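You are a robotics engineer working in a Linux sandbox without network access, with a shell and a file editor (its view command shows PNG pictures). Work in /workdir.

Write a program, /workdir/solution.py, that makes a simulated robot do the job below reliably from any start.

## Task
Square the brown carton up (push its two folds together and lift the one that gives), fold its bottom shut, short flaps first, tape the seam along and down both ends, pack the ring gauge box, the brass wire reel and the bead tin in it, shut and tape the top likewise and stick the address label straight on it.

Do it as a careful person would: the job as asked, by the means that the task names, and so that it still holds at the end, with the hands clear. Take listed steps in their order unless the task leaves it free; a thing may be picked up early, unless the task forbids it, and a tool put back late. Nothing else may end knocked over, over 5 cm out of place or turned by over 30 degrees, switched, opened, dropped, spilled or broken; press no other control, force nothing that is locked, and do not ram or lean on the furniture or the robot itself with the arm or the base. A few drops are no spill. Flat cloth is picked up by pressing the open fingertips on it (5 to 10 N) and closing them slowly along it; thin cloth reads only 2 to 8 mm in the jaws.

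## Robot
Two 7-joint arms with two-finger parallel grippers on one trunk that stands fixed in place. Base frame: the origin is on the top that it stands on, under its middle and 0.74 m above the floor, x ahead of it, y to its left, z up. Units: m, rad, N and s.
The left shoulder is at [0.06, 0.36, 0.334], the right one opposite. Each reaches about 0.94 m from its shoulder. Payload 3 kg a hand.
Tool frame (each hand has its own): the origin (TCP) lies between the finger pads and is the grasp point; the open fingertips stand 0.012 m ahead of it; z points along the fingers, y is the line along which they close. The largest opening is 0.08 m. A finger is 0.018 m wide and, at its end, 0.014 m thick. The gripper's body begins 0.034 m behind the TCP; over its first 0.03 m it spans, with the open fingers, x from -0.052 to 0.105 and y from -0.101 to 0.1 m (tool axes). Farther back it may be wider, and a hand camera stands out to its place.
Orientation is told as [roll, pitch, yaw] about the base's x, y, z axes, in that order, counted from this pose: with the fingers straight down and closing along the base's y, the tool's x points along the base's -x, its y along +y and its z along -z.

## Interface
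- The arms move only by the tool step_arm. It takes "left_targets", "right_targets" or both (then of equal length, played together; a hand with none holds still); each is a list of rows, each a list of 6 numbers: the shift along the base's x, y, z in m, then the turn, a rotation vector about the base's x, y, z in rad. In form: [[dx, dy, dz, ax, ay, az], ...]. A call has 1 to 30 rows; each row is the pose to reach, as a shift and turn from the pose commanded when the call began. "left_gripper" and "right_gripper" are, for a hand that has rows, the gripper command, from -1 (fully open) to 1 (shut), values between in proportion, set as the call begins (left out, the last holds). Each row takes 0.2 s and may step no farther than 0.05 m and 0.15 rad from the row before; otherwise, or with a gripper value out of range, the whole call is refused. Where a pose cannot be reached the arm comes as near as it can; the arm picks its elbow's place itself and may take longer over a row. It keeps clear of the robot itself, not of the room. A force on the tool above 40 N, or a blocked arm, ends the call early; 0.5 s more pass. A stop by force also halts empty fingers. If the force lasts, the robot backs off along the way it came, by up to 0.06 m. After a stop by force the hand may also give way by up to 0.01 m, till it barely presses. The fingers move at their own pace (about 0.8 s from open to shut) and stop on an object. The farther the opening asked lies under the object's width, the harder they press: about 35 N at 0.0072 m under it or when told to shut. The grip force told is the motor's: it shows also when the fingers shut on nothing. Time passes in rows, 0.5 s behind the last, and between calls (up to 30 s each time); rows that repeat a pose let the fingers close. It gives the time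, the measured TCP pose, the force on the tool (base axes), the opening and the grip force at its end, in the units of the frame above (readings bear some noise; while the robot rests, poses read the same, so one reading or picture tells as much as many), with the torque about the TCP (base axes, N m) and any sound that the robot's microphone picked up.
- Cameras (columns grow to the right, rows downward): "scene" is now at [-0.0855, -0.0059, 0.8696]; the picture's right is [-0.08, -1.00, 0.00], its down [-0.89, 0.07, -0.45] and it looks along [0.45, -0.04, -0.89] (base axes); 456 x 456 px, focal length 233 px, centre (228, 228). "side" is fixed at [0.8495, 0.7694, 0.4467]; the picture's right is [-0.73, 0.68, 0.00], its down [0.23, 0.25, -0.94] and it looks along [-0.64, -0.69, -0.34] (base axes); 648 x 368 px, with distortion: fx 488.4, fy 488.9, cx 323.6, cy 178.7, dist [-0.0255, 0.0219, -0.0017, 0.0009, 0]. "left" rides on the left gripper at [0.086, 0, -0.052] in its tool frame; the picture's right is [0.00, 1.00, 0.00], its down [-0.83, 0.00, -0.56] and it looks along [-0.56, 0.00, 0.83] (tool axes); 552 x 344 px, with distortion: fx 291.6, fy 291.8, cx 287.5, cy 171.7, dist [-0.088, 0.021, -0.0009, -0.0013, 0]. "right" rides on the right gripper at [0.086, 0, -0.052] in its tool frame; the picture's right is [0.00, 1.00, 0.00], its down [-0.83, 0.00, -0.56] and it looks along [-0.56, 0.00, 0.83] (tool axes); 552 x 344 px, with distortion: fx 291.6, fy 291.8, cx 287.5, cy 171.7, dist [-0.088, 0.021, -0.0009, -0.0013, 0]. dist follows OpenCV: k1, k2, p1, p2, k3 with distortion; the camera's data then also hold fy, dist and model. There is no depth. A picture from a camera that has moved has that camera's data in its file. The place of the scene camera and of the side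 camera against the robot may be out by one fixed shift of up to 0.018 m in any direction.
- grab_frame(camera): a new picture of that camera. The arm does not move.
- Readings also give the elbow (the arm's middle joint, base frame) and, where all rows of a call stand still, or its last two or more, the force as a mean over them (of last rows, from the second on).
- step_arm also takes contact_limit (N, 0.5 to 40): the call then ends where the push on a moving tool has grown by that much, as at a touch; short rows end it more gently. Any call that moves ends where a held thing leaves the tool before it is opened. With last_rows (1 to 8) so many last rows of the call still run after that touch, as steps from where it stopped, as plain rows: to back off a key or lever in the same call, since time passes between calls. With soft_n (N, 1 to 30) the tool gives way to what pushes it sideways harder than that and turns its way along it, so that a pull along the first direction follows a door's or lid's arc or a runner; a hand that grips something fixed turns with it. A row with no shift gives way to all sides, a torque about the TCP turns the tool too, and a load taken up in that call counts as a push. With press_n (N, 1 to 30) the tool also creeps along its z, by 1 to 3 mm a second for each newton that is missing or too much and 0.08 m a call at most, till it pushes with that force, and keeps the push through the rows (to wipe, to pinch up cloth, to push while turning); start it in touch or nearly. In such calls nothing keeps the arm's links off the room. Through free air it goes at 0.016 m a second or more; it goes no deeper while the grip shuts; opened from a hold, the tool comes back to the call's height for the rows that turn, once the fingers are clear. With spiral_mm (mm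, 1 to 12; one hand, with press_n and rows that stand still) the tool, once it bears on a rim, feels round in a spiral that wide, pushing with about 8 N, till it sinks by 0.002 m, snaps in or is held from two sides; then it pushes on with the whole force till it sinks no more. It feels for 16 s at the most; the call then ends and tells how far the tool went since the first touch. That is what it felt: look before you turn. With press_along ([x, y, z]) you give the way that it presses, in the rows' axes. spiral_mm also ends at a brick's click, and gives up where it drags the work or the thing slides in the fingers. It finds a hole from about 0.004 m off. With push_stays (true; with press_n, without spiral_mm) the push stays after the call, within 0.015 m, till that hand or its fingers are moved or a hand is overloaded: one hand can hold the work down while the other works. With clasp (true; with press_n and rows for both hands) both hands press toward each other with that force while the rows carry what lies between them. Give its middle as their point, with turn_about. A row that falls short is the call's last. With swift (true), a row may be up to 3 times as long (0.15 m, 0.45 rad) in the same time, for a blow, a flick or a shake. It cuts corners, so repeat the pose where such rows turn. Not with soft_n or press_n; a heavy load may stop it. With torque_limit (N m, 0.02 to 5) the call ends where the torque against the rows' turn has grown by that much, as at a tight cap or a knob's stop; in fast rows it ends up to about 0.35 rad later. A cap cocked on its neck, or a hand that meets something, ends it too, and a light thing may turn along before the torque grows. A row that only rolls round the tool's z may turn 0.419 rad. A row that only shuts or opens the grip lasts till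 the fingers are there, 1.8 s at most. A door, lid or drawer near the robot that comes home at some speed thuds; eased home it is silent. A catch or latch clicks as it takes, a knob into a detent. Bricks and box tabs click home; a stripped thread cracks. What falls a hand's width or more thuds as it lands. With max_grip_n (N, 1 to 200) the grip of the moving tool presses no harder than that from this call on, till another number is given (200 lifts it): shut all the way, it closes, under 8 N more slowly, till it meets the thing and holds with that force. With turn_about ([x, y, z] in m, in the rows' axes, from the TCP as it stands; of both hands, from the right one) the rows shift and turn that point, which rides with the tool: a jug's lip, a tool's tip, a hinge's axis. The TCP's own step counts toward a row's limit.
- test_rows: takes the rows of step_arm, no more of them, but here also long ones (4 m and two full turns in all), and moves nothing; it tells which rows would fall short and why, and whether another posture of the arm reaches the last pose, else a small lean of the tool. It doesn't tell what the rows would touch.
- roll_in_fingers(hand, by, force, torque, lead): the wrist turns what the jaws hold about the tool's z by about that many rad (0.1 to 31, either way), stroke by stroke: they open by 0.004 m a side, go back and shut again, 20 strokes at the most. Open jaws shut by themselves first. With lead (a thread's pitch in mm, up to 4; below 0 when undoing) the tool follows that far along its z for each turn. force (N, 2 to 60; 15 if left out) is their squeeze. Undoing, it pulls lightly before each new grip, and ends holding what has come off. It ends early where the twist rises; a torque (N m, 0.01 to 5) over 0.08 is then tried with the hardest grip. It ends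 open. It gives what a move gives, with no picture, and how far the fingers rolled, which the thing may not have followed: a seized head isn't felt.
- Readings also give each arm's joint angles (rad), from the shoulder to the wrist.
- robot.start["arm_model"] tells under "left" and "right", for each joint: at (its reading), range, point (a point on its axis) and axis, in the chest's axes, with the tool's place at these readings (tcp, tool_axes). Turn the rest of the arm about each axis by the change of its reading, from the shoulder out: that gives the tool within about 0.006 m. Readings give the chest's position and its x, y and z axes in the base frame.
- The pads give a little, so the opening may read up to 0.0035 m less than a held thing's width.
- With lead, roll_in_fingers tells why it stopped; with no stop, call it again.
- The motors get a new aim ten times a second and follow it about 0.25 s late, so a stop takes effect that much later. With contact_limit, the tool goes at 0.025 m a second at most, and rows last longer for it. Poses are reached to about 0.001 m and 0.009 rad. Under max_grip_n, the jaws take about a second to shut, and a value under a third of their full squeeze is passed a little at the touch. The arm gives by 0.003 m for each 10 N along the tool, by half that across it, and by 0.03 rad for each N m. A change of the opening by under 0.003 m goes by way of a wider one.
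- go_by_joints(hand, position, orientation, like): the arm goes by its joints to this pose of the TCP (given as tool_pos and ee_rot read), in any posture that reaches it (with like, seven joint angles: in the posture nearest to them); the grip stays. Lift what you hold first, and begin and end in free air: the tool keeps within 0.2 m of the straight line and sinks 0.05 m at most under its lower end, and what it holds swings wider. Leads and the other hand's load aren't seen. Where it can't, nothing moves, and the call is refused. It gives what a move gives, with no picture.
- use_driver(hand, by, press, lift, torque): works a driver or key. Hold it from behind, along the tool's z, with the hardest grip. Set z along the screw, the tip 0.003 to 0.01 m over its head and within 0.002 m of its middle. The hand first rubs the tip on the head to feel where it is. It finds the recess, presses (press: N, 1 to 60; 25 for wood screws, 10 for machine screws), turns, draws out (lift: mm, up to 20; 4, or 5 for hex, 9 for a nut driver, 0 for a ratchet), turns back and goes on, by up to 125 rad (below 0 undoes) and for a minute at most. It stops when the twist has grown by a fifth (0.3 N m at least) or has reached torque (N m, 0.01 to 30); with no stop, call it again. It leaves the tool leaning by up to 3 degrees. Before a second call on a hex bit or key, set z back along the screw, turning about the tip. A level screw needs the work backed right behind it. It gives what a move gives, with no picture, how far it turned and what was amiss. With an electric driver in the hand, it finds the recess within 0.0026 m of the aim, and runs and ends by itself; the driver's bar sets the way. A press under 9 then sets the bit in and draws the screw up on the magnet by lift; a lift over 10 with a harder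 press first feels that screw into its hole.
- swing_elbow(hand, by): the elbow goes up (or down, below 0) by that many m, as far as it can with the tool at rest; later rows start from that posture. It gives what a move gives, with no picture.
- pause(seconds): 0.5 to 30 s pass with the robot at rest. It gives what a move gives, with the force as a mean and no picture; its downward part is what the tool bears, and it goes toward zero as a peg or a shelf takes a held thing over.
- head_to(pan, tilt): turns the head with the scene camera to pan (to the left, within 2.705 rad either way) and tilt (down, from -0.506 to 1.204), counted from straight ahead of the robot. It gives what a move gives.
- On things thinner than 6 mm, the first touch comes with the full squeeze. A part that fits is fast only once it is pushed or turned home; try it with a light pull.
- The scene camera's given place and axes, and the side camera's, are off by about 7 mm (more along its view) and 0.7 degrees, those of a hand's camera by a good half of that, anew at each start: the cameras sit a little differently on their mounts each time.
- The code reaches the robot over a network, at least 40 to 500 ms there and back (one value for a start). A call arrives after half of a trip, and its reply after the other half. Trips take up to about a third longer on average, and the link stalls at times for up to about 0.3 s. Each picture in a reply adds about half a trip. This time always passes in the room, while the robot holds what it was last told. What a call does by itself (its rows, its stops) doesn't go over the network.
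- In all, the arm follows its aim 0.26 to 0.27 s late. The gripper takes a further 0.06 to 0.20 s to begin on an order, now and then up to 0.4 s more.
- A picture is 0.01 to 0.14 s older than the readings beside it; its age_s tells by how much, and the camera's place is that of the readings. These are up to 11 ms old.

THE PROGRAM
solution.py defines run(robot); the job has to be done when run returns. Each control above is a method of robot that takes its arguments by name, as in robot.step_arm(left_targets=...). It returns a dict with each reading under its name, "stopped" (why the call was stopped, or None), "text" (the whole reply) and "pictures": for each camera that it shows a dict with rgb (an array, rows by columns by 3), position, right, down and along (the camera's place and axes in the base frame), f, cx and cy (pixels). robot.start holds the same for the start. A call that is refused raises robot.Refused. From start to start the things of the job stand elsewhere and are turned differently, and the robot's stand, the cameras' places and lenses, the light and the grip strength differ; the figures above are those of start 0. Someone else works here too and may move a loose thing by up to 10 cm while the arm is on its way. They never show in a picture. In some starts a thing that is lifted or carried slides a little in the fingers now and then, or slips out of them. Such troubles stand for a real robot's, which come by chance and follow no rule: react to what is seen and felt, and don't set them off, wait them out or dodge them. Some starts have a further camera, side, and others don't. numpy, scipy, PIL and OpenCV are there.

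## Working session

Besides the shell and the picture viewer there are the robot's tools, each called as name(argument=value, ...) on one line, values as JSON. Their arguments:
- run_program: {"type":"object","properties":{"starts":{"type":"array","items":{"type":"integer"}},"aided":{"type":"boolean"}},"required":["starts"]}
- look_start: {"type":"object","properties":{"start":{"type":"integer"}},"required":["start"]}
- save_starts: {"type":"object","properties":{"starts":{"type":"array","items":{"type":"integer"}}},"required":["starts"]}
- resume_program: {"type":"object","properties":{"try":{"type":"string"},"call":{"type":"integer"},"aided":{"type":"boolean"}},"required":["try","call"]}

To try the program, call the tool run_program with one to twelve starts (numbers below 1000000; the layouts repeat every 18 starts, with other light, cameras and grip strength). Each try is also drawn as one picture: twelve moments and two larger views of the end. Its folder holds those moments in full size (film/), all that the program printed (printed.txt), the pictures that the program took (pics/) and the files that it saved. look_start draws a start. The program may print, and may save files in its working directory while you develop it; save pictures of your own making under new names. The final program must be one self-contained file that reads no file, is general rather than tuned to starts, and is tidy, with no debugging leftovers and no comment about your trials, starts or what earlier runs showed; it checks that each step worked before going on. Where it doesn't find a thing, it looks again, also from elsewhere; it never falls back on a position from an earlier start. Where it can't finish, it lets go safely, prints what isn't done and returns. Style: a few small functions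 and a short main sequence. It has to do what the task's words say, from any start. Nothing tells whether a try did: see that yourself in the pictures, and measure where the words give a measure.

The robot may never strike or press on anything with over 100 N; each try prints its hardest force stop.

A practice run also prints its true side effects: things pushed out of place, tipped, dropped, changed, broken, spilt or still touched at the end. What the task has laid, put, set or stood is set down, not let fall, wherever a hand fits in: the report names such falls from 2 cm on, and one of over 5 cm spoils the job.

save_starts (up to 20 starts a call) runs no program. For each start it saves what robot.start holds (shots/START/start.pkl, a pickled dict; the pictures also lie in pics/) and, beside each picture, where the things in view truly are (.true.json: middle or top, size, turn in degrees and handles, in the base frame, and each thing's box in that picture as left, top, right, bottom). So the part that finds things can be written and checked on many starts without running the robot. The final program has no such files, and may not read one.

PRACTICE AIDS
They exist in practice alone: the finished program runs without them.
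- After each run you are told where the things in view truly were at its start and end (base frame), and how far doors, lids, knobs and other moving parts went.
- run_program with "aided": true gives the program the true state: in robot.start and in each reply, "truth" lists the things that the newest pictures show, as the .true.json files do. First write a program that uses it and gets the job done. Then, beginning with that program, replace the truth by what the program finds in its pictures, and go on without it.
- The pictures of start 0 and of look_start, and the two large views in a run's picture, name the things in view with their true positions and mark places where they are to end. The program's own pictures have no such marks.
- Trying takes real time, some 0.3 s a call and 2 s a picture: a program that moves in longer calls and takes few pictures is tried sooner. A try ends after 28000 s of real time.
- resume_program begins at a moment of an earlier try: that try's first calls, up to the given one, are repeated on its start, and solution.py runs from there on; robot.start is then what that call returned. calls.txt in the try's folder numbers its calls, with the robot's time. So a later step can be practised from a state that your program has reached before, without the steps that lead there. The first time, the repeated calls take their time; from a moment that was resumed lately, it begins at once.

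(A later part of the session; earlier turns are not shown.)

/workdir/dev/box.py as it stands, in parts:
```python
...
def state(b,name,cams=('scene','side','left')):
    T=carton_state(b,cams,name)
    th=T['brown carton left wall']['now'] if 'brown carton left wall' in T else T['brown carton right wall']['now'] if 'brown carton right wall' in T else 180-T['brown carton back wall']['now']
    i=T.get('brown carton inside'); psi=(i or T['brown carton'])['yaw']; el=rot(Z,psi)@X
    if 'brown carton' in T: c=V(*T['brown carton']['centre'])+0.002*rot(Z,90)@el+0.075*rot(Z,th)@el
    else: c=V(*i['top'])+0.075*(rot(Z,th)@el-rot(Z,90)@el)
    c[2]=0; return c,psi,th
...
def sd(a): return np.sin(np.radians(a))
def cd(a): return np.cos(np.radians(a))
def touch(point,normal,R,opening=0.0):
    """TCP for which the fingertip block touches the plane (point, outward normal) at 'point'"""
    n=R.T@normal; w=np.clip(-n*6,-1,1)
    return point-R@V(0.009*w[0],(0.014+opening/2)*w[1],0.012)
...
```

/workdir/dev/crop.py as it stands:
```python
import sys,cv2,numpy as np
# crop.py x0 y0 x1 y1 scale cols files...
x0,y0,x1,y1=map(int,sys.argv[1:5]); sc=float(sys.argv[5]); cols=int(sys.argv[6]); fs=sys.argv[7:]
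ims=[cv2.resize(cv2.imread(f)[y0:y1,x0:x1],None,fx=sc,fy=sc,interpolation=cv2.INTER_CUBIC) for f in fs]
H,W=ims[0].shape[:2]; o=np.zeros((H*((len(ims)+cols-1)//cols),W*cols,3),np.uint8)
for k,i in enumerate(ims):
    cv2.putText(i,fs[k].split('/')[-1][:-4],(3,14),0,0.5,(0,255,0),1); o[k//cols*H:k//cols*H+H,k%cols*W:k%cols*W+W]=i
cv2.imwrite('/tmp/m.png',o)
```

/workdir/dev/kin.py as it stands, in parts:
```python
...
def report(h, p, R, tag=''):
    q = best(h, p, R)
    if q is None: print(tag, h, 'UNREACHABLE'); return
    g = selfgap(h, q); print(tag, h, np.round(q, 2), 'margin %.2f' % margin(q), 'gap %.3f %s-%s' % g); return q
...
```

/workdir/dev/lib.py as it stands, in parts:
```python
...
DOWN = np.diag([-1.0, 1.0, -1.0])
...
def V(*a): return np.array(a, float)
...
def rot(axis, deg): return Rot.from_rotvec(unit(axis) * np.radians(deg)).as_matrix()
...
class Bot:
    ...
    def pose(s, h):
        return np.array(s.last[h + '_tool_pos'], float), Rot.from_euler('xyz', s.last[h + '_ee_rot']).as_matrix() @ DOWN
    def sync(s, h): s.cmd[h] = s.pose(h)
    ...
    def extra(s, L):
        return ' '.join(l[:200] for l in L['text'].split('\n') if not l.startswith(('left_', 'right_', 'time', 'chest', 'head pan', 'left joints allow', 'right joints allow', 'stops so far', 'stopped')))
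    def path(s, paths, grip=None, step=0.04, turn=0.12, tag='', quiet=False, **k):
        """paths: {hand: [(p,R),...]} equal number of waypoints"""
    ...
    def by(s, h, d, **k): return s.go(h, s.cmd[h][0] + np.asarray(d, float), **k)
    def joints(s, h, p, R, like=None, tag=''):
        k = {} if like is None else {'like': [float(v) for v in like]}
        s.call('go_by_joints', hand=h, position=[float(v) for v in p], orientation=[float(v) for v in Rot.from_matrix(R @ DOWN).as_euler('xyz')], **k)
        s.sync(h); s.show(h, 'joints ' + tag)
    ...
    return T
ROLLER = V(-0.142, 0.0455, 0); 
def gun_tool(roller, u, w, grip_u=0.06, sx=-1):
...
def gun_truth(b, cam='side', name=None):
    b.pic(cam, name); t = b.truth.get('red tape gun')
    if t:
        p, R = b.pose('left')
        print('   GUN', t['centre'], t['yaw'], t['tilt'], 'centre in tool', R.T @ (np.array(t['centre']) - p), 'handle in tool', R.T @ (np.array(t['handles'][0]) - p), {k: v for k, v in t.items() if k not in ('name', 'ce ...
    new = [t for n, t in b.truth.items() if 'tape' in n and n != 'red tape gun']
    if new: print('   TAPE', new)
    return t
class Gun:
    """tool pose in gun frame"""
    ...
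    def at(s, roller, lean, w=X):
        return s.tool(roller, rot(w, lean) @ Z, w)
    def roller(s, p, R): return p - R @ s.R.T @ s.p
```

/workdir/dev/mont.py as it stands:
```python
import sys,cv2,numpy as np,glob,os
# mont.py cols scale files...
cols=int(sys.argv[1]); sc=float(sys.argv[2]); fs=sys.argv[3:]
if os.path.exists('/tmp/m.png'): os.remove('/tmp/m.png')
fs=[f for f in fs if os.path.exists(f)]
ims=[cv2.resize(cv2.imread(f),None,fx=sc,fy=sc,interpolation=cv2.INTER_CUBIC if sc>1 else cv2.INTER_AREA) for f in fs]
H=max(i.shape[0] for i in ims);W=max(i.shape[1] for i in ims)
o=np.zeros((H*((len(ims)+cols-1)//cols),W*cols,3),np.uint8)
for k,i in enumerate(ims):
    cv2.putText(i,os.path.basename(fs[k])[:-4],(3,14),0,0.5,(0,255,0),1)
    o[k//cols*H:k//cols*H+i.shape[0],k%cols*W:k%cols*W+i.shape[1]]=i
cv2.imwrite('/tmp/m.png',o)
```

resume_program(try="021_start7", call=201, aided=true)

```text
start 7: the program ran to its end; ended at 366 s after 7 calls; force stops 0; side effects: kit carton back bottom is still touched; kit carton front bottom is still touched; kit gun is still touched; picture: runs/022_start7/film.png
truly, at the start (base frame, m): brown carton middle [0.254, 0.135, 0.002], turned 90.0 degrees; ring gauge box middle [0.279, -0.278, 0.019], turned -148.0 degrees; brown carton inside top [0.299, 0.135, 0.079], turned 90.0 degrees; brass wire reel middle [0.27, -0.184, 0.017], turned -148.0 degrees; bead tin middle [0.197, -0.229, 0.018], turned -148.0 degrees; address label middle [0.08, -0.13, 0.075], turned 90.0 degrees; brown carton front bottom flap middle [0.343, 0.135, 0.002], turned to 0.0 degrees (shut 90.0, open 0.0); brown carton left bottom flap middle [0.339, 0.105, 0.008], turned to 0.0 degrees (shut 90.0, open 0.0);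 brown carton back bottom flap middle [0.343, 0.285, 0.011], turned to 0.0 degrees (shut 90.0, open 0.0); brown carton left wall middle [0.254, 0.105, 0.008], turned to 2.0 degrees (shut 90.0, open 0.0)
truly, at the end (base frame, m): brown carton middle [0.407, 0.008, 0.126], turned 87.0 degrees; ring gauge box middle [0.285, -0.296, 0.019], turned -154.0 degrees; brown carton inside top [0.331, 0.012, 0.171], turned 87.0 degrees; brass wire reel middle [0.285, -0.201, 0.017], turned -154.0 degrees; bead tin middle [0.209, -0.239, 0.018], turned -154.0 degrees; address label middle [0.08, -0.13, 0.075], turned 90.0 degrees; brown carton left bottom flap middle [0.327, -0.056, 0.173], turned to 90.0 degrees (shut 90.0, open 0.0); brown carton back bottom flap middle [0.292, 0.014, 0.177], turned to 90.3 degrees (shut 90.0, open 0.0); brown carton front bottom flap middle [0.369, 0.01, 0.177], turned to 90.3 degrees (shut 90.0, open 0.0); red tape gun middle [0.338, 0.147, 0.302], turned -97.0 degrees; brown carton back wall middle [0.254, 0.016, 0.126], turned to 90.3 degrees (shut 90.0, open 0.0); brown carton left wall middle [0.325, -0.095, 0.126], turned to 89.7 degrees (shut 90.0, open 0.0); brown carton right wall middle [0.336, 0.119, 0.126], turned to 89.7 degrees (shut 90.0, open 0.0); brown carton left top flap middle [0.325, -0.095, 0.041], turned to -0.9 degrees (shut 90.0, open 0.0); brown carton back top flap middle [0.254, 0.016, 0.038], turned to 0.8 degrees (shut 90.0, open 0.0); brown carton front top flap middle [0.403, 0.008, 0.037], turned to 6.5 degrees (shut 90.0, open 0.0)
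truly, parts that move: brown carton front bottom flap turns from 90 (shut) to 0 (open) degrees: 0 at the start, 0 to 90.3 on the way, 90.3 at the end; brown carton left bottom flap turns from 90 (shut) to 0 (open) degrees: 0 at the start, 0 to 90 on the way, 90 at the end; brown carton back bottom flap turns from 90 (shut) to 0 (open) degrees: 0 at the start, 0 to 90.3 on the way, 90.3 at the end; brown carton left wall turns from 90 (shut) to 0 (open) degrees: 2 at the start, 2 to 89.7 on the way, 89.7 at the end; brown carton back wall turns from 90 (shut) to 0 (open) degrees: 90.3 at the start, 90.3 to 90.3 on the way, 90.3 at the end; brown carton right bottom flap turns from 90 (shut) to 0 (open) degrees: 89.4 at the start, 89.4 to 90 on the way, 90 at the end; brown carton left top flap turns from 90 (shut) to 0 (open) degrees: -0.9 at the start, -0.9 to -0.9 on the way, -0.9 at the end; brown carton back top flap turns from 90 (shut) to 0 (open) degrees: 0.2 at the start, 0.2 to 0.9 on the way, 0.8 at the end
[1]  L p=[0.3427 0.224 0.3723] r=[0.97 -1.12 2.16] F=[-0.5 0.3 -3.9] T=[0.01 -0.02 -0.02] o=0.0217 q=[2.0 -0.8 -1.6 2.1 0.2 2.1 -2.6]  
   roller [0.0008 0.1128 0.194 ]
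   GUN [0.342, 0.219, 0.31] -97.0 91 centre in tool [ 0.0578 -0.0177  0.0161] handle in tool [-0.0314 -0.0003 -0.0102] {}
[3]  L p=[0.3417 0.1985 0.3654] r=[0.99 -1.11 2.15] F=[-1.2 0.8 1.5] T=[-0.45 -0.02 0.0] o=0.0217 q=[2.0 -0.8 -1.6 2.1 0.2 2.1 -2.6]  heard: rip
   roller [0.0014 0.0848 0.1885]
   GUN [0.34, 0.192, 0.303] -97.0 91 centre in tool [ 0.0579 -0.0171  0.0171] handle in tool [-0.0315 -0.0003 -0.0102] {}
[5]  L p=[0.3393 0.1538 0.3644] r=[1.0 -1.1 2.14] F=[0.6 0.9 4.6] T=[-0.63 0.0 0.01] o=0.0217 q=[2.2 -0.8 -1.6 2.1 0.2 2.0 -2.5]  heard: rip
   roller [0.0013 0.039  0.1881]
   GUN [0.338, 0.147, 0.302] -97.0 91 centre in tool [ 0.058  -0.0172  0.0168] handle in tool [-0.0313  0.0001 -0.0106] {}
time: 364.6
left_tool_pos: [0.3393, 0.1538, 0.3644]
left_ee_rot: [0.998, -1.105, 2.14]
left_contact_force: [0.6, 0.9, 4.6]
left_torque: [-0.63, 0.0, 0.01]
left_opening: 0.0217
left_grasp_force: 38.2
left_joint angles: [2.152, -0.775, -1.614, 2.089, 0.223, 1.99, -2.541]
left_elbow: [0.252, 0.5023, 0.5569]
right_tool_pos: [0.3055, -0.0258, 0.1905]
right_ee_rot: [0.005, -0.002, 1.496]
right_contact_force: [-1.5, -2.2, 18.1]
right_still pressing with: 18
right_torque: [-0.03, 0.21, 0.04]
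right_opening: 0.0454
right_grasp_force: 0.8
right_joint angles: [-0.066, -0.284, 1.047, 2.648, 0.407, 0.681, -0.855]
right_elbow: [0.014, -0.2835, 0.6516]
left joints allow a turn about the tool's z of: [1.745, -5.061]
chest position: [-0.0001, -0.0001, 0.3339]
chest axes: [[1.0, 0.0, 0.0002], [0.0, 1.0, 0.0], [-0.0002, 0.0, 1.0]]
head pan, tilt: [-0.087, 1.105]
heard: rip
stops so far: 2, the hardest at 42 N
```

```bash
cd /workdir; r=runs/022_start7; python dev/crop.py 240 60 440 270 3 3 $r/a.png $r/b.png $r/c.png; cp /tmp/m.png /tmp/m1.png;  python dev/crop.py 120 130 300 280 4 1 $r/c_scene.png; python -c "
import cv2,numpy as np
a=cv2.imread('/tmp/m1.png');b=cv2.imread('/tmp/m.png');b=np.pad(b,((0,0),(0,a.shape[1]-b.shape[1]),(0,0)));cv2.imwrite('/tmp/m.png',np.vstack([a,b]))"
```

```text
(no output)
```

View /tmp/m.png

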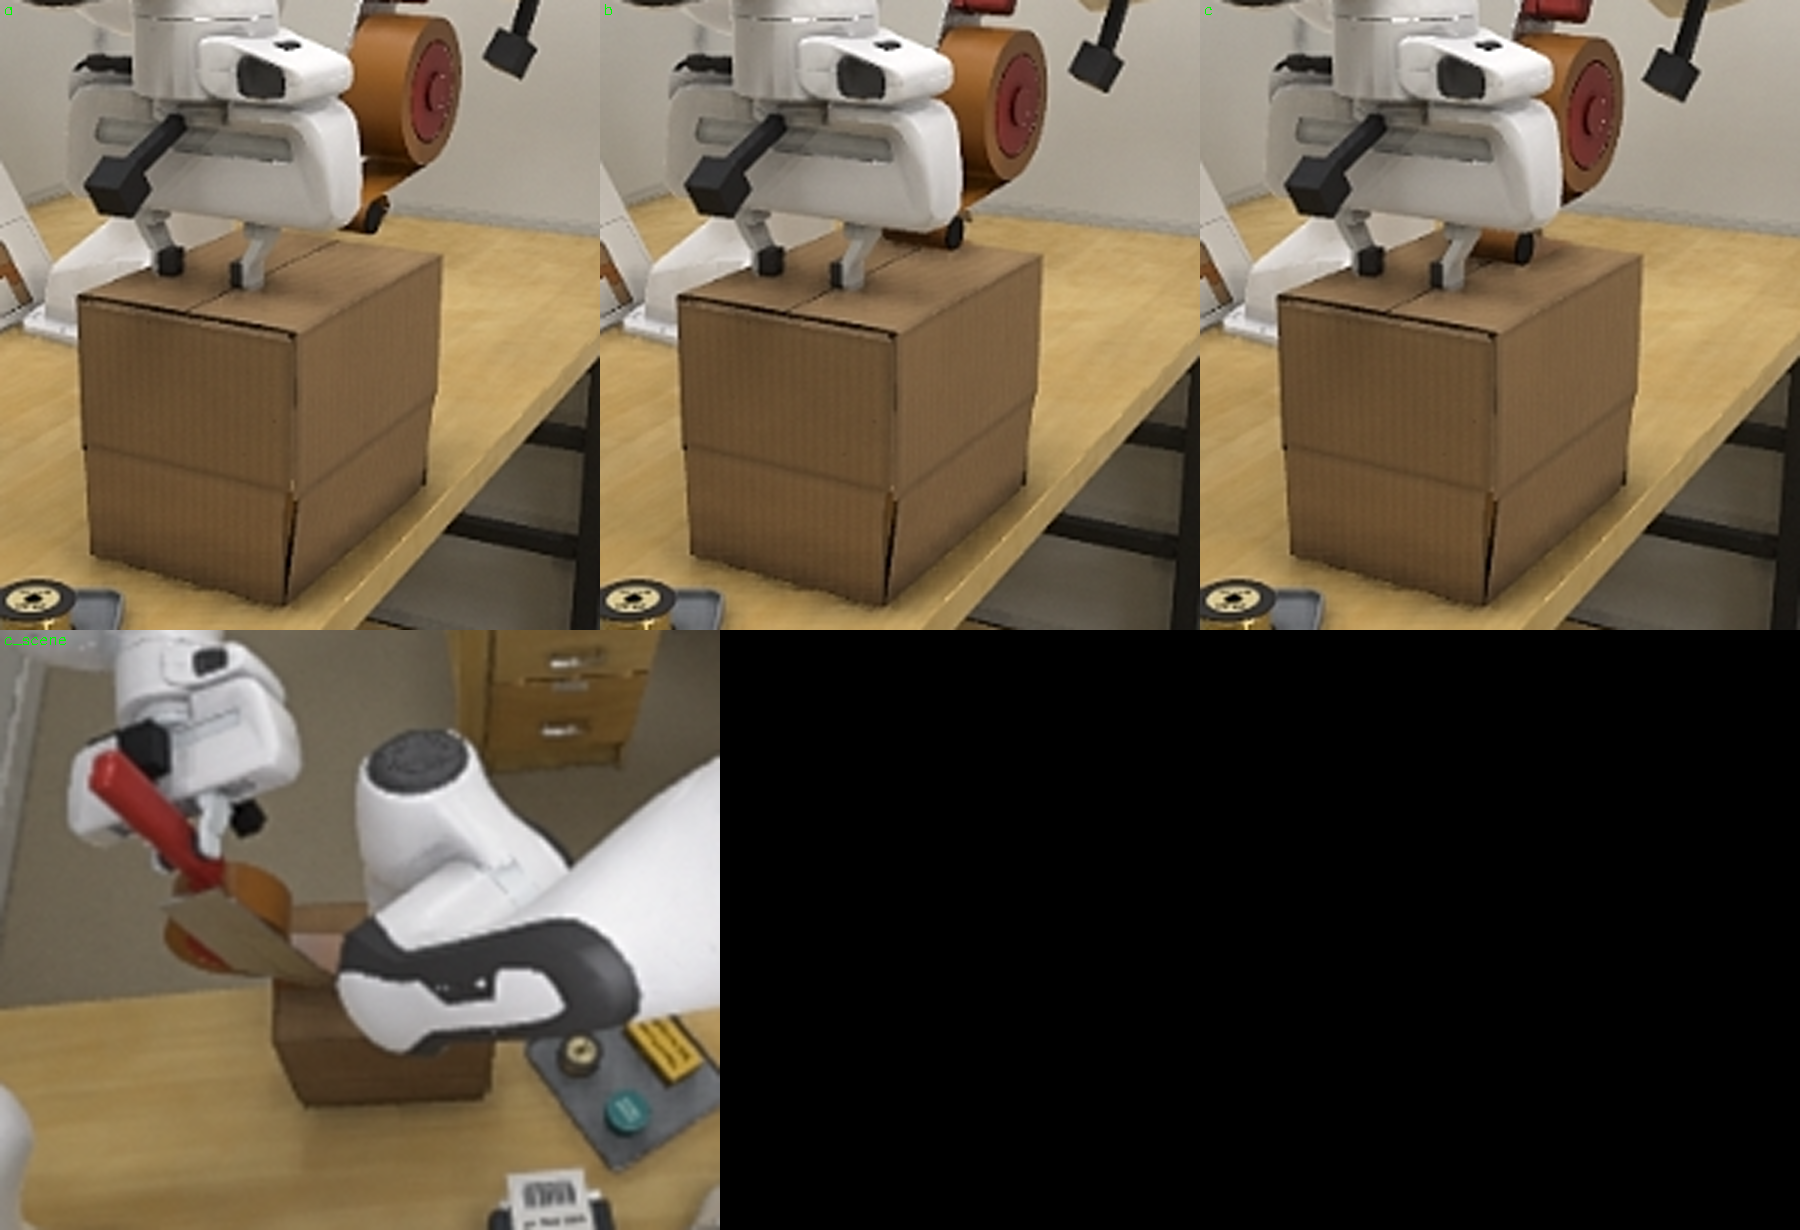

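```bash
cd /workdir; export PYTHONPATH=$PYTHONPATH:/workdir/dev
cat > /tmp/a.py <<'E'
from kin import *
g=Gun(0.06,15)
for cy in (0.012,0.14):
  c=V(0.33,cy,0)
  for y,z,l in [(-0.1,0.19,45),(-0.12,0.12,45),(-0.12,0.12,52),(-0.12,0.12,60),(-0.12,0.12,70),(-0.12,0.05,52),(-0.12,0.05,60),(0.12,0.05,-20),(0.12,0.05,-45),(0.12,0.12,-45),(0.12,0.12,-60)]:
    p,R=g.at(c+V(0,y,z),l,X); report('left',p,R,f'{y} {z} {l} {p}')
E
python /tmp/a.py
```

```text
-0.1 0.19 45 [ 0.33   -0.2107  0.353 ] left [ 0.51  1.28  1.06  0.66  0.3   2.22 -0.99] margin 0.45 gap 0.086 cam-l5b
-0.12 0.12 45 [ 0.33   -0.2307  0.283 ] left UNREACHABLE
-0.12 0.12 52 [ 0.33   -0.2496  0.2668] left UNREACHABLE
-0.12 0.12 60 [ 0.33   -0.2687  0.2457] left UNREACHABLE
-0.12 0.12 70 [ 0.33   -0.2881  0.2159] left UNREACHABLE
-0.12 0.05 52 [ 0.33   -0.2496  0.1968] left UNREACHABLE
-0.12 0.05 60 [ 0.33   -0.2687  0.1757] left UNREACHABLE
0.12 0.05 -20 [0.33   0.2279 0.2301] left [-0.08  0.26  0.3   2.24  0.29  1.93 -3.24] margin 0.40 gap 0.094 box-l5b
0.12 0.05 -45 [0.33   0.295  0.1727] left [-1.09  0.85  1.1   2.26 -0.12  1.83 -3.24] margin 0.40 gap 0.094 box-l5b
0.12 0.12 -45 [0.33   0.295  0.2427] left [-1.21  0.73  1.27  2.27 -0.    1.94 -3.24] margin 0.40 gap 0.094 box-l5b
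0.12 0.12 -60 [0.33   0.3212 0.1963] left [ 1.04  0.76 -1.07  2.2   0.42  2.15  1.67] margin 0.40 gap 0.082 hand-l5b
-0.1 0.19 45 [ 0.33   -0.0827  0.353 ] left [-0.01  0.92  1.09  1.47  0.34  2.04 -1.23] margin 0.81 gap 0.095 cam-l5b
-0.12 0.12 45 [ 0.33   -0.1027  0.283 ] left [-0.01  1.19  1.22  1.44  0.11  1.95 -1.15] margin 0.53 gap 0.094 cam-l5b
-0.12 0.12 52 [ 0.33   -0.1216  0.2668] left [ 0.06  1.3   1.24  1.33  0.06  1.99 -0.99] margin 0.43 gap 0.092 cam-l5b
-0.12 0.12 60 [ 0.33   -0.1407  0.2457] left [ 0.18  1.31  1.13  1.19  0.12  2.04 -0.91] margin 0.42 gap 0.091 cam-l5b
-0.12 0.12 70 [ 0.33   -0.1601  0.2159] left [ 0.37  1.32  0.93  0.99  0.24  2.14 -0.83] margin 0.41 gap 0.085 cam-l5b
-0.12 0.05 52 [ 0.33   -0.1216  0.1968] left [ 0.14  1.28  1.06  1.3   0.08  1.96 -1.15] margin 0.44 gap 0.094 cam-l5b
-0.12 0.05 60 [ 0.33   -0.1407  0.1757] left [ 0.29  1.31  0.93  1.13  0.16  2.03 -1.07] margin 0.42 gap 0.093 cam-l5b
0.12 0.05 -20 [0.33   0.3559 0.2301] left [-0.91  0.36  0.88  2.27 -0.04  1.97 -3.24] margin 0.40 gap 0.094 box-l5b
0.12 0.05 -45 [0.33   0.423  0.1727] left [ 0.93  0.94 -1.13  2.18  0.31  2.02  1.67] margin 0.40 gap 0.088 hand-l5b
0.12 0.12 -45 [0.33   0.423  0.2427] left [ 1.03  0.83 -1.28  2.19  0.2   2.12  1.67] margin 0.40 gap 0.083 hand-l5b
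0.12 0.12 -60 [0.33   0.4492 0.1963] left [ 0.59  0.63 -0.87  2.16  0.11  2.02  1.67] margin 0.40 gap 0.088 hand-l5b
```

```bash
cd /workdir; sed -i 's/^ROLLER = V(-0.142, 0.0455, 0); /ROLLER = V(-0.142, 0.043, 0)/' dev/lib.py; cat > solution.py <<'E'
import sys; sys.path.insert(0,'/workdir/dev')
from box import *
def run(robot):
    b=Bot(robot); rim=0.177; g=Gun(0.06,15); top=rim+0.004
    b.by('left',V(-0.03,0.13,0),quiet=True)
    b.by('right',V(-0.03,0.125,0),step=0.01,press_n=14); b.path({'right':[(None,None)]*4},press_n=20,push_stays=True,quiet=True)
    c,psi,th=state(b,None); G=rot(Z,psi-90+(th-90)/2); print(c,psi)
    at=lambda y,z,lean: g.at(c+G@V(0,y,z),lean,G@X)
    now=lambda: G.T@(g.roller(*b.pose('left'))-c)
    def roll(pts,**k):
        b.path({'left':[at(*p) for p in pts]},quiet=True,**k); L=b.last
        print('  ',b.n,'roller',now(),L['left_contact_force'],L['left_torque'],L['right_contact_force'],b.extra(L),(L['stopped'] or '')[:60])
    roll([(0.13,0.12,-20)]); roll([(0.11,0.12,-20)],step=0.002,contact_limit=3); b.sync('left')
    P=lambda d,n=8: dict(step=0.005,turn=0.04,press_n=n,press_along=list(G@d))
    roll([(now()[1],0.12,-20)]*5,**P(-Y)); roll([(now()[1],0.15,-20)],**P(-Y)); roll([(now()[1],top-0.003,-20)],**P(-Y)); gun_truth(b,name='a')
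    y=now()[1]
    roll([(y+0.011*(cd(a)-1),top+0.009*sd(a),-20) for a in (20,40,60,75,90)],step=0.004)
    roll([(0.05,now()[2],-15)],**P(-Z)); b.path({'left':[(None,None)]*3},quiet=True,push_stays=True,**P(-Z,10))
    Rr=G@rot(Y,-30)@DOWN; pr=touch(c+G@V(-0.06,0,top),Z,Rr)
    b.by('right',V(0,-0.02,0.05),quiet=True); state(b,'free')
    b.path({'right':[(c+G@V(-0.04,-0.08,top+0.06),G@DOWN),(c+G@V(-0.08,-0.08,top+0.05),Rr),(pr+0.01*Z,Rr)]},grip={'right':0.08})
    b.path({'right':[(None,None)]*10},press_n=20,press_along=[0,0,-1],push_stays=True); state(b,'held')
    roll([(-0.03,now()[2],20)],**P(-Z)); roll([(-0.106,now()[2],55)],**P(-Z)); gun_truth(b,name='b')
    z=now()[2]
    roll([(-0.109-0.009*sd(a),z+0.011*(cd(a)-1),55) for a in (20,40,60,75,90)],step=0.004)
    roll([(now()[1],0.15,55)],**P(Y)); roll([(now()[1],0.12,55)],**P(Y)); gun_truth(b,name='c')
    for l in (45,35,25):
        roll([(now()[1],0.12,l)],**P(Y)); gun_truth(b,name=f'd{l}')
    roll([(-0.16,0.12,25)],step=0.005); gun_truth(b,name='e')
E
```

```text
(no output)
```

resume_program(try="021_start7", call=195, aided=true)

```text
start 7: the program ran to its end; ended at 422 s after 41 calls; force stops 0; side effects: kit carton back bottom is still touched; kit gun is still touched; picture: runs/023_start7/film.png
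truly, at the start (base frame, m): brown carton middle [0.254, 0.135, 0.002], turned 90.0 degrees; ring gauge box middle [0.279, -0.278, 0.019], turned -148.0 degrees; brown carton inside top [0.299, 0.135, 0.079], turned 90.0 degrees; brass wire reel middle [0.27, -0.184, 0.017], turned -148.0 degrees; bead tin middle [0.197, -0.229, 0.018], turned -148.0 degrees; address label middle [0.08, -0.13, 0.075], turned 90.0 degrees; brown carton front bottom flap middle [0.343, 0.135, 0.002], turned to 0.0 degrees (shut 90.0, open 0.0); brown carton left bottom flap middle [0.339, 0.105, 0.008], turned to 0.0 degrees (shut 90.0, open 0.0); brown carton back bottom flap middle [0.343, 0.285, 0.011], turned to 0.0 degrees (shut 90.0, open 0.0); brown carton left wall middle [0.254, 0.105, 0.008], turned to 2.0 degrees (shut 90.0, open 0.0)
truly, at the end (base frame, m): brown carton middle [0.378, 0.133, 0.126], turned 87.0 degrees; ring gauge box middle [0.285, -0.296, 0.019], turned -154.0 degrees; brown carton inside top [0.302, 0.137, 0.171], turned 87.0 degrees; brass wire reel middle [0.285, -0.201, 0.017], turned -154.0 degrees; bead tin middle [0.209, -0.239, 0.018], turned -154.0 degrees; address label middle [0.08, -0.13, 0.075], turned 90.0 degrees; brown carton back bottom flap middle [0.263, 0.139, 0.177], turned to 90.3 degrees (shut 90.0, open 0.0); brown carton back wall middle [0.225, 0.141, 0.126], turned to 90.4 degrees (shut 90.0, open 0.0); red tape gun middle [0.296, -0.009, 0.303], turned 80.0 degrees; brown carton left bottom flap middle [0.298, 0.068, 0.173], turned to 90.1 degrees (shut 90.0, open 0.0); brown carton front bottom flap middle [0.34, 0.135, 0.177], turned to 90.4 degrees (shut 90.0, open 0.0); brown carton left wall middle [0.296, 0.03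, 0.126], turned to 89.6 degrees (shut 90.0, open 0.0); brown carton right wall middle [0.307, 0.244, 0.126], turned to 89.6 degrees (shut 90.0, open 0.0); brown carton back top flap middle [0.228, 0.141, 0.037], turned to 4.6 degrees (shut 90.0, open 0.0); brown carton left top flap middle [0.296, 0.03, 0.041], turned to -0.8 degrees (shut 90.0, open 0.0); brown carton front top flap middle [0.378, 0.133, 0.038], turned to 0.9 degrees (shut 90.0, open 0.0)
truly, parts that move: brown carton front bottom flap turns from 90 (shut) to 0 (open) degrees: 0 at the start, 0 to 90.4 on the way, 90.4 at the end; brown carton left bottom flap turns from 90 (shut) to 0 (open) degrees: 0 at the start, 0 to 90.1 on the way, 90.1 at the end; brown carton back bottom flap turns from 90 (shut) to 0 (open) degrees: 0 at the start, 0 to 90.3 on the way, 90.3 at the end; brown carton left wall turns from 90 (shut) to 0 (open) degrees: 2 at the start, 2 to 89.7 on the way, 89.6 at the end; brown carton back wall turns from 90 (shut) to 0 (open) degrees: 90.3 at the start, 90.3 to 90.4 on the way, 90.4 at the end; brown carton right bottom flap turns from 90 (shut) to 0 (open) degrees: 89.4 at the start, 89.4 to 90 on the way, 90 at the end; brown carton left top flap turns from 90 (shut) to 0 (open) degrees: -0.9 at the start, -0.9 to -0.8 on the way, -0.8 at the end; brown carton back top flap turns from 90 (shut) to 0 (open) degrees: 0.2 at the start, 0.2 to 5.8 on the way, 4.6 at the end
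0.0007 -0.0294  0.1917] [-0.3, 0.4, -3.2] [-0.18, 0.0, 0.03] [-0.6, -5.0, 19.3] heard: rip 
   28 roller [ 0.0004 -0.0697  0.1939] [0.0, 0.2, -0.7] [0.03, -0.09, 0.02] [0.0, -6.2, 21.1] left hand out of reach, approached as far as the arm can: row 1 (row 1: joint 1 at its end (1 is at the shoulder); short by 0.043 m and 0.122 rad) 
   GUN [0.294, 0.006, 0.33] 88.0 90 centre in tool [ 0.0572 -0.0171  0.0153] handle in tool [-0.0326  0.0003 -0.0092] {}
   30 roller [ 0.0004 -0.0697  0.1939] [0.9, -0.2, -0.6] [-0.02, -0.03, -0.02] [0.0, -2.8, 20.7] left hand out of reach, approached as far as the arm can: row 1 (row 1: joint 1 at its end (1 is at the shoulder); short by 0.004 m and 0.017 rad) 
   31 roller [ 0.0006 -0.0639  0.194 ] [-0.6, -1.3, 4.8] [0.56, -0.01, 0.03] [-0.4, -3.1, 20.5] left hand out of reach, approached as far as the arm can: row 2 (row 2: joint 1 at its end (1 is at the shoulder); short by 0.002 m and 0.0 rad) heard: rip 
   32 roller [ 0.0004 -0.064   0.1939] [0.7, -0.8, 4.3] [0.63, -0.03, 0.02] [0.4, -2.8, 20.6] left hand out of reach, approached as far as the arm can: row 1 (row 1: joint 1 at its end (1 is at the shoulder); short by 0.005 m and 0.017 rad) 
   GUN [0.295, 0.007, 0.328] 88.0 90 centre in tool [ 0.0573 -0.0176  0.0149] handle in tool [-0.033   0.0005 -0.0093] {}
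   34 roller [ 0.0004 -0.064   0.1939] [0.7, -0.8, 4.6] [0.64, -0.06, 0.05] [0.2, -3.6, 21.2] left hand out of reach, approached as far as the arm can: row 1 (row 1: joint 1 at its end (1 is at the shoulder); short by 0.005 m and 0.0 rad) 
   GUN [0.295, 0.007, 0.328] 88.0 90 centre in tool [ 0.0573 -0.0176  0.0149] handle in tool [-0.033   0.0005 -0.0093] {}
   36 roller [ 0.0001 -0.0539  0.1281] [-1.0, -1.7, 13.1] [2.36, -0.04, 0.09] [-0.2, -2.2, 20.6] heard: rip, rip 
   GUN [0.297, 0.036, 0.295] 83.0 83 centre in tool [ 0.0414 -0.0412  0.0089] handle in tool [-0.0326  0.017  -0.0062] {}
   38 roller [ 0.0003 -0.0636  0.123 ] [-2.2, -2.1, 19.6] [3.01, -0.18, 0.21] [0.6, -1.7, 20.2]  
   GUN [0.299, 0.063, 0.305] 81.0 80 centre in tool [ 0.0337 -0.0446  0.0055] handle in tool [-0.0325  0.0224 -0.0059] {}
   40 roller [ 0.0017 -0.1354  0.1213] [-0.6, 2.5, 17.9] [3.25, -0.3, 0.18] [0.7, -2.8, 20.0] left hand out of reach, approached as far as the arm can: row 16 (row 16: joint 1 at its end (1 is at the shoulder); short by 0.006 m and 0.0 rad) 
   GUN [0.296, -0.009, 0.303] 80.0 80 centre in tool [ 0.0336 -0.0442  0.0061] handle in tool [-0.0317  0.0232 -0.005 ] {}
```

```bash
cd /workdir; cut -c1-260 runs/023_start7/printed.txt | head -24; cat runs/023_start7/q.log | cut -c1-90 | head -30; tail -42 runs/023_start7/calls.txt | grep step
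```

```text
[2]  R p=[0.2751 0.0987 0.1906] r=[0.0 0.0 1.5] F=[0.8 -4.7 13.3] T=[-0.05 0.05 -0.05] o=0.0452 q=[-0.0 0.2 1.2 2.4 -0.3 0.7 -0.1]  
   CARTON None backb=90 backt=6 back=90 frontb=90 frontt=0 leftb=90 leftt=-1 left=90 rightb=90 ([0.377, 0.132, 0.126], 87.0, 90) ([0.3, 0.136, 0.171], 87.0)
[0.3001 0.1364 0.    ] 87.0
   7 roller [-0.0024  0.1287  0.1208] [0.0, 0.7, -4.1] [0.04, 0.0, -0.02] [1.2, -6.0, 20.8]  
[8]  L p=[0.3117 0.3551 0.3013] r=[0.95 -1.15 2.17] F=[0.4 0.5 -3.7] T=[0.2 -0.05 0.04] o=0.0217 q=[1.7 -0.8 -1.6 2.3 -0.1 2.2 -2.8] stopped in row 5 (left hand): changed by as much as was asked 
   8 roller [-0.0023  0.1272  0.1195] [0.4, 0.5, -3.7] [0.2, -0.05, 0.04] [1.4, -5.5, 21.3]  stopped in row 5 (left hand): the force on the tool changed 
   9 roller [0.0006 0.1263 0.1191] [-0.7, 4.0, -4.8] [0.78, -0.06, 0.05] [0.3, -6.4, 22.6]  
   10 roller [-0.0007  0.1246  0.1482] [-0.1, 4.3, -4.8] [1.01, -0.08, 0.04] [0.7, -6.3, 20.4] heard: rip 
   11 roller [0.001  0.121  0.1795] [0.2, 5.8, -1.2] [0.83, -0.09, 0.07] [0.1, -6.0, 21.4] heard: rip 
   GUN [0.312, 0.348, 0.297] -98.0 91 centre in tool [ 0.0581 -0.0186  0.0161] handle in tool [-0.0312  0.0007 -0.0103] {}
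   13 roller [-0.0006  0.1032  0.1924] [-0.3, -0.6, -3.9] [0.04, -0.02, 0.01] [0.6, -5.4, 21.1]  
   14 roller [0.0001 0.0385 0.1881] [-0.5, 0.5, 4.9] [-0.64, -0.03, -0.04] [1.0, -5.0, 20.6] heard: rip, rip 
   CARTON free backb=90 backt=5 back=90 frontb=90 frontt=1 leftb=90 leftt=-1 left=90 ([0.378, 0.132, 0.126], 87.0, 90) ([0.301, 0.136, 0.171], 87.0)
[20]  R p=[0.2417 0.1384 0.1982] r=[-0.0 -0.52 -0.06] F=[-0.1 -0.5 0.3] T=[-0.01 -0.01 0.01] o=0.0799 q=[-0.5 -0.6 1.8 2.4 0.1 0.6 1.4]  
[21]  R p=[0.2416 0.1388 0.1933] r=[0.0 -0.52 -0.05] F=[0.4 -6.0 19.1] T=[-0.17 0.05 0.04] o=0.0799 q=[-0.5 -0.6 1.8 2.4 0.1 0.6 1.4]  
   CARTON held backb=90 back=90 frontb=90 frontt=1 leftb=90 leftt=-1 left=90 ([0.379, 0.132, 0.126], 87.0, 90) ([0.302, 0.136, 0.171], 87.0)
   26 roller [-0.0007 -0.0294  0.1917] [-0.3, 0.4, -3.2] [-0.18, 0.0, 0.03] [-0.6, -5.0, 19.3] heard: rip 
   28 roller [ 0.0004 -0.0697  0.1939] [0.0, 0.2, -0.7] [0.03, -0.09, 0.02] [0.0, -6.2, 21.1] left hand out of reach, approached as far as the arm can: row 1 (row 1: joint 1 at its end (1 is at the shoulder); short by 0.043 m and 0.122 rad) 
   GUN [0.294, 0.006, 0.33] 88.0 90 centre in tool [ 0.0572 -0.0171  0.0153] handle in tool [-0.0326  0.0003 -0.0092] {}
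   30 roller [ 0.0004 -0.0697  0.1939] [0.9, -0.2, -0.6] [-0.02, -0.03, -0.02] [0.0, -2.8, 20.7] left hand out of reach, approached as far as the arm can: row 1 (row 1: joint 1 at its end (1 is at the shoulder); short by 0.004 m and 0.017 rad) 
   31 roller [ 0.0006 -0.0639  0.194 ] [-0.6, -1.3, 4.8] [0.56, -0.01, 0.03] [-0.4, -3.1, 20.5] left hand out of reach, approached as far as the arm can: row 2 (row 2: joint 1 at its end (1 is at the shoulder); short by 0.002 m and 0.0 rad) heard: rip 
   32 roller [ 0.0004 -0.064   0.1939] [0.7, -0.8, 4.3] [0.63, -0.03, 0.02] [0.4, -2.8, 20.6] left hand out of reach, approached as far as the arm can: row 1 (row 1: joint 1 at its end (1 is at the shoulder); short by 0.005 m and 0.017 rad) 
   GUN [0.295, 0.007, 0.328] 88.0 90 centre in tool [ 0.0573 -0.0176  0.0149] handle in tool [-0.033   0.0005 -0.0093] {}
   34 roller [ 0.0004 -0.064   0.1939] [0.7, -0.8, 4.6] [0.64, -0.06, 0.05] [0.2, -3.6, 21.2] left hand out of reach, approached as far as the arm can: row 1 (row 1: joint 1 at its end (1 is at the shoulder); short by 0.005 m and 0.0 rad) 
[1, "step_arm", [1.637, -0.782, -1.604, 2.269, -0.164, 2.189, -2.822], [-0.066, -0.286, 1.
[2, "step_arm", [1.635, -0.782, -1.602, 2.269, -0.164, 2.189, -2.822], [-0.031, 0.232, 1.1
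[3, "step_arm", [1.635, -0.782, -1.602, 2.269, -0.164, 2.189, -2.822], [-0.033, 0.232, 1.1
[7, "step_arm", [1.663, -0.784, -1.606, 2.278, -0.141, 2.175, -2.808], [-0.031, 0.232, 1.1
[8, "step_arm", [1.67, -0.777, -1.602, 2.279, -0.133, 2.168, -2.794], [-0.031, 0.232, 1.15
[9, "step_arm", [1.662, -0.778, -1.597, 2.283, -0.133, 2.157, -2.791], [-0.031, 0.232, 1.1
[10, "step_arm", [1.627, -0.763, -1.532, 2.258, -0.077, 2.213, -2.765], [-0.031, 0.232, 1.
[11, "step_arm", [1.59, -0.763, -1.463, 2.229, -0.033, 2.267, -2.749], [-0.031, 0.232, 1.1
[13, "step_arm", [1.595, -0.761, -1.436, 2.229, 0.012, 2.264, -2.74], [-0.031, 0.232, 1.15
[14, "step_arm", [1.737, -0.684, -1.433, 2.244, 0.14, 2.149, -2.644], [-0.031, 0.232, 1.15
[15, "step_arm", [1.737, -0.686, -1.435, 2.244, 0.14, 2.147, -2.646], [-0.031, 0.232, 1.15
[16, "step_arm", [1.737, -0.688, -1.435, 2.246, 0.14, 2.143, -2.648], [-0.14, -0.136, 1.25
[20, "step_arm", [1.738, -0.688, -1.435, 2.244, 0.138, 2.143, -2.648], [-0.454, -0.597, 1.
[21, "step_arm", [1.737, -0.688, -1.435, 2.246, 0.138, 2.143, -2.648], [-0.469, -0.6, 1.80
[25, "step_arm", [2.276, -0.435, -1.655, 2.058, 0.377, 2.117, -2.159], [-0.469, -0.602, 1.
[26, "step_arm", [2.541, -0.508, -1.796, 1.969, 0.405, 2.072, -1.92], [-0.469, -0.602, 1.8
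[27, "step_arm", [2.876, -1.094, -1.714, 1.726, 0.168, 1.925, -1.131], [-0.469, -0.602, 1.
[28, "step_arm", [2.857, -1.358, -1.555, 1.73, -0.003, 1.906, -0.93], [-0.469, -0.602, 1.8
[30, "step_arm", [2.859, -1.358, -1.555, 1.73, -0.003, 1.906, -0.93], [-0.469, -0.602, 1.8
[31, "step_arm", [2.859, -1.351, -1.571, 1.728, 0.003, 1.904, -0.906], [-0.469, -0.602, 1.
[32, "step_arm", [2.861, -1.333, -1.581, 1.728, 0.014, 1.904, -0.92], [-0.469, -0.602, 1.8
[34, "step_arm", [2.861, -1.333, -1.581, 1.728, 0.014, 1.904, -0.92], [-0.469, -0.602, 1.8
[36, "step_arm", [2.793, -1.396, -1.63, 1.82, -0.089, 1.88, -1.058], [-0.469, -0.602, 1.81
[38, "step_arm", [2.658, -1.443, -1.555, 1.934, -0.134, 1.845, -1.206], [-0.471, -0.602, 1
[40, "step_arm", [2.873, -1.353, -1.63, 1.754, -0.066, 1.808, -1.269], [-0.469, -0.602, 1.
196 349.7 s step_arm
197 353.2 s step_arm
198 355.0 s step_arm
202 357.5 s step_arm
203 359.3 s step_arm
204 361.2 s step_arm
205 363.4 s step_arm
206 365.6 s step_arm
208 368.1 s step_arm
209 372.2 s step_arm
210 373.7 s step_arm
211 374.9 s step_arm
215 382.1 s step_arm
216 385.0 s step_arm
220 393.4 s step_arm
221 396.7 s step_arm
222 402.4 s step_arm
223 403.6 s step_arm
225 405.2 s step_arm
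226 406.5 s step_arm
227 407.6 s step_arm
229 409.3 s step_arm
231 413.3 s step_arm
233 416.5 s step_arm
235 421.3 s step_arm
```

```bash
cd /workdir; r=runs/023_start7; python dev/mont.py 2 1 $r/free_side.png $r/held_side.png $r/b.png $r/e.png
```

```text
(no output)
```

View /tmp/m.png

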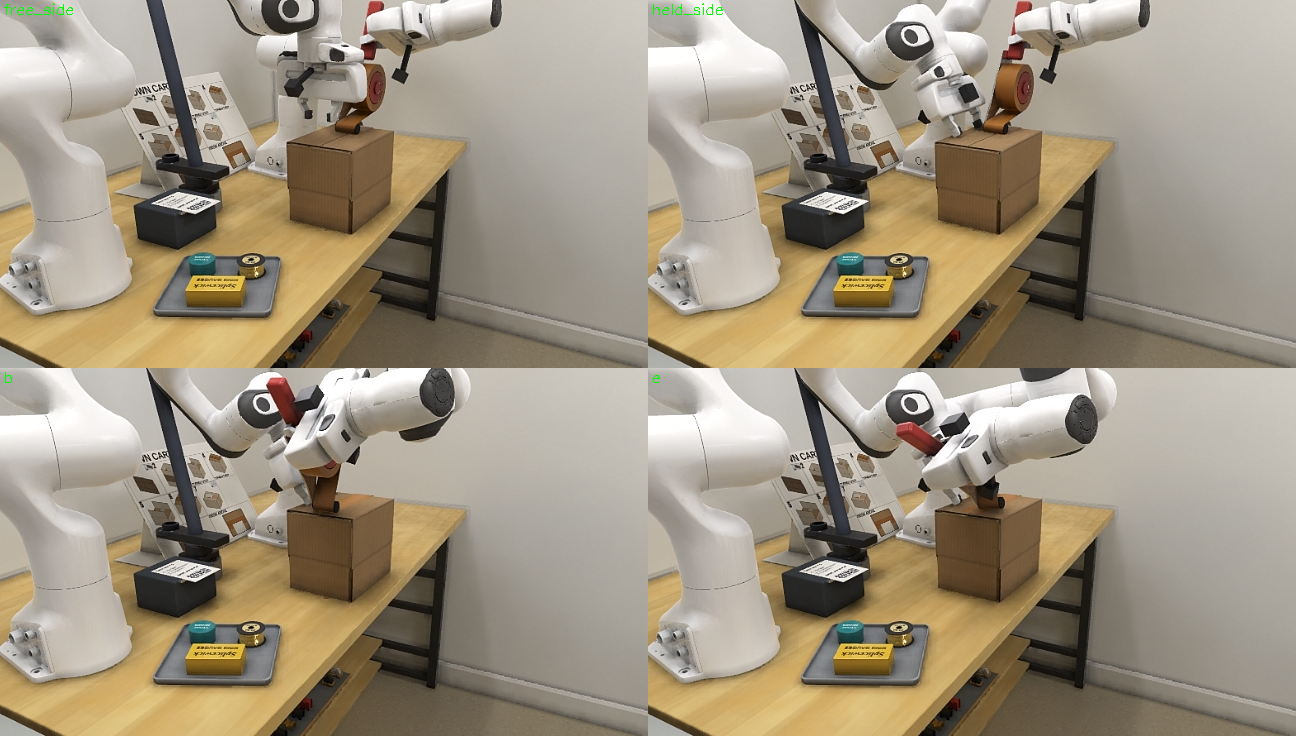

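```bash
cd /workdir
python - <<'E'
s=open('solution.py').read()
a=s.index("    b.by('left',V(-0.03"); e=s.index("    c,psi,th=state")
s=s[:a]+s[e:]
s=s.replace("    roll([(0.13,0.12,-20)]);","    b.joints('left',*at(0.14,0.125,-20),like=[-0.3,0.4,0.3,2.2,0.2,2.0,-3.1])\n    roll([(0.13,0.12,-20)]);")
s=s.replace("""        print('  ',b.n,'roller',now(),L['left_contact_force'],L['left_torque'],L['right_contact_force'],b.extra(L),(L['stopped'] or '')[:60])""",
"""        print('  ',b.n,'roller',now(),L['left_contact_force'],L['left_torque'],np.round(L['left_joint angles'],1),b.extra(L)[:80],(L['stopped'] or '')[:60])
        if 'out of reach' in L['text']: raise SystemExit""")
s=s.replace("state(b,'free')","pass").replace("; state(b,'held')","").replace("gun_truth(b,name=f'd{l}')","b.pic('side',f'd{l}')")
open('solution.py','w').write(s)
E
cat solution.py | head -12
```

```text
import sys; sys.path.insert(0,'/workdir/dev')
from box import *
def run(robot):
    b=Bot(robot); rim=0.177; g=Gun(0.06,15); top=rim+0.004
    c,psi,th=state(b,None); G=rot(Z,psi-90+(th-90)/2); print(c,psi)
    at=lambda y,z,lean: g.at(c+G@V(0,y,z),lean,G@X)
    now=lambda: G.T@(g.roller(*b.pose('left'))-c)
    def roll(pts,**k):
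        b.path({'left':[at(*p) for p in pts]},quiet=True,**k); L=b.last
        print('  ',b.n,'roller',now(),L['left_contact_force'],L['left_torque'],np.round(L['left_joint angles'],1),b.extra(L)[:80],(L['stopped'] or '')[:60])
        if 'out of reach' in L['text']: raise SystemExit
    b.joints('left',*at(0.14,0.125,-20),like=[-0.3,0.4,0.3,2.2,0.2,2.0,-3.1])
```

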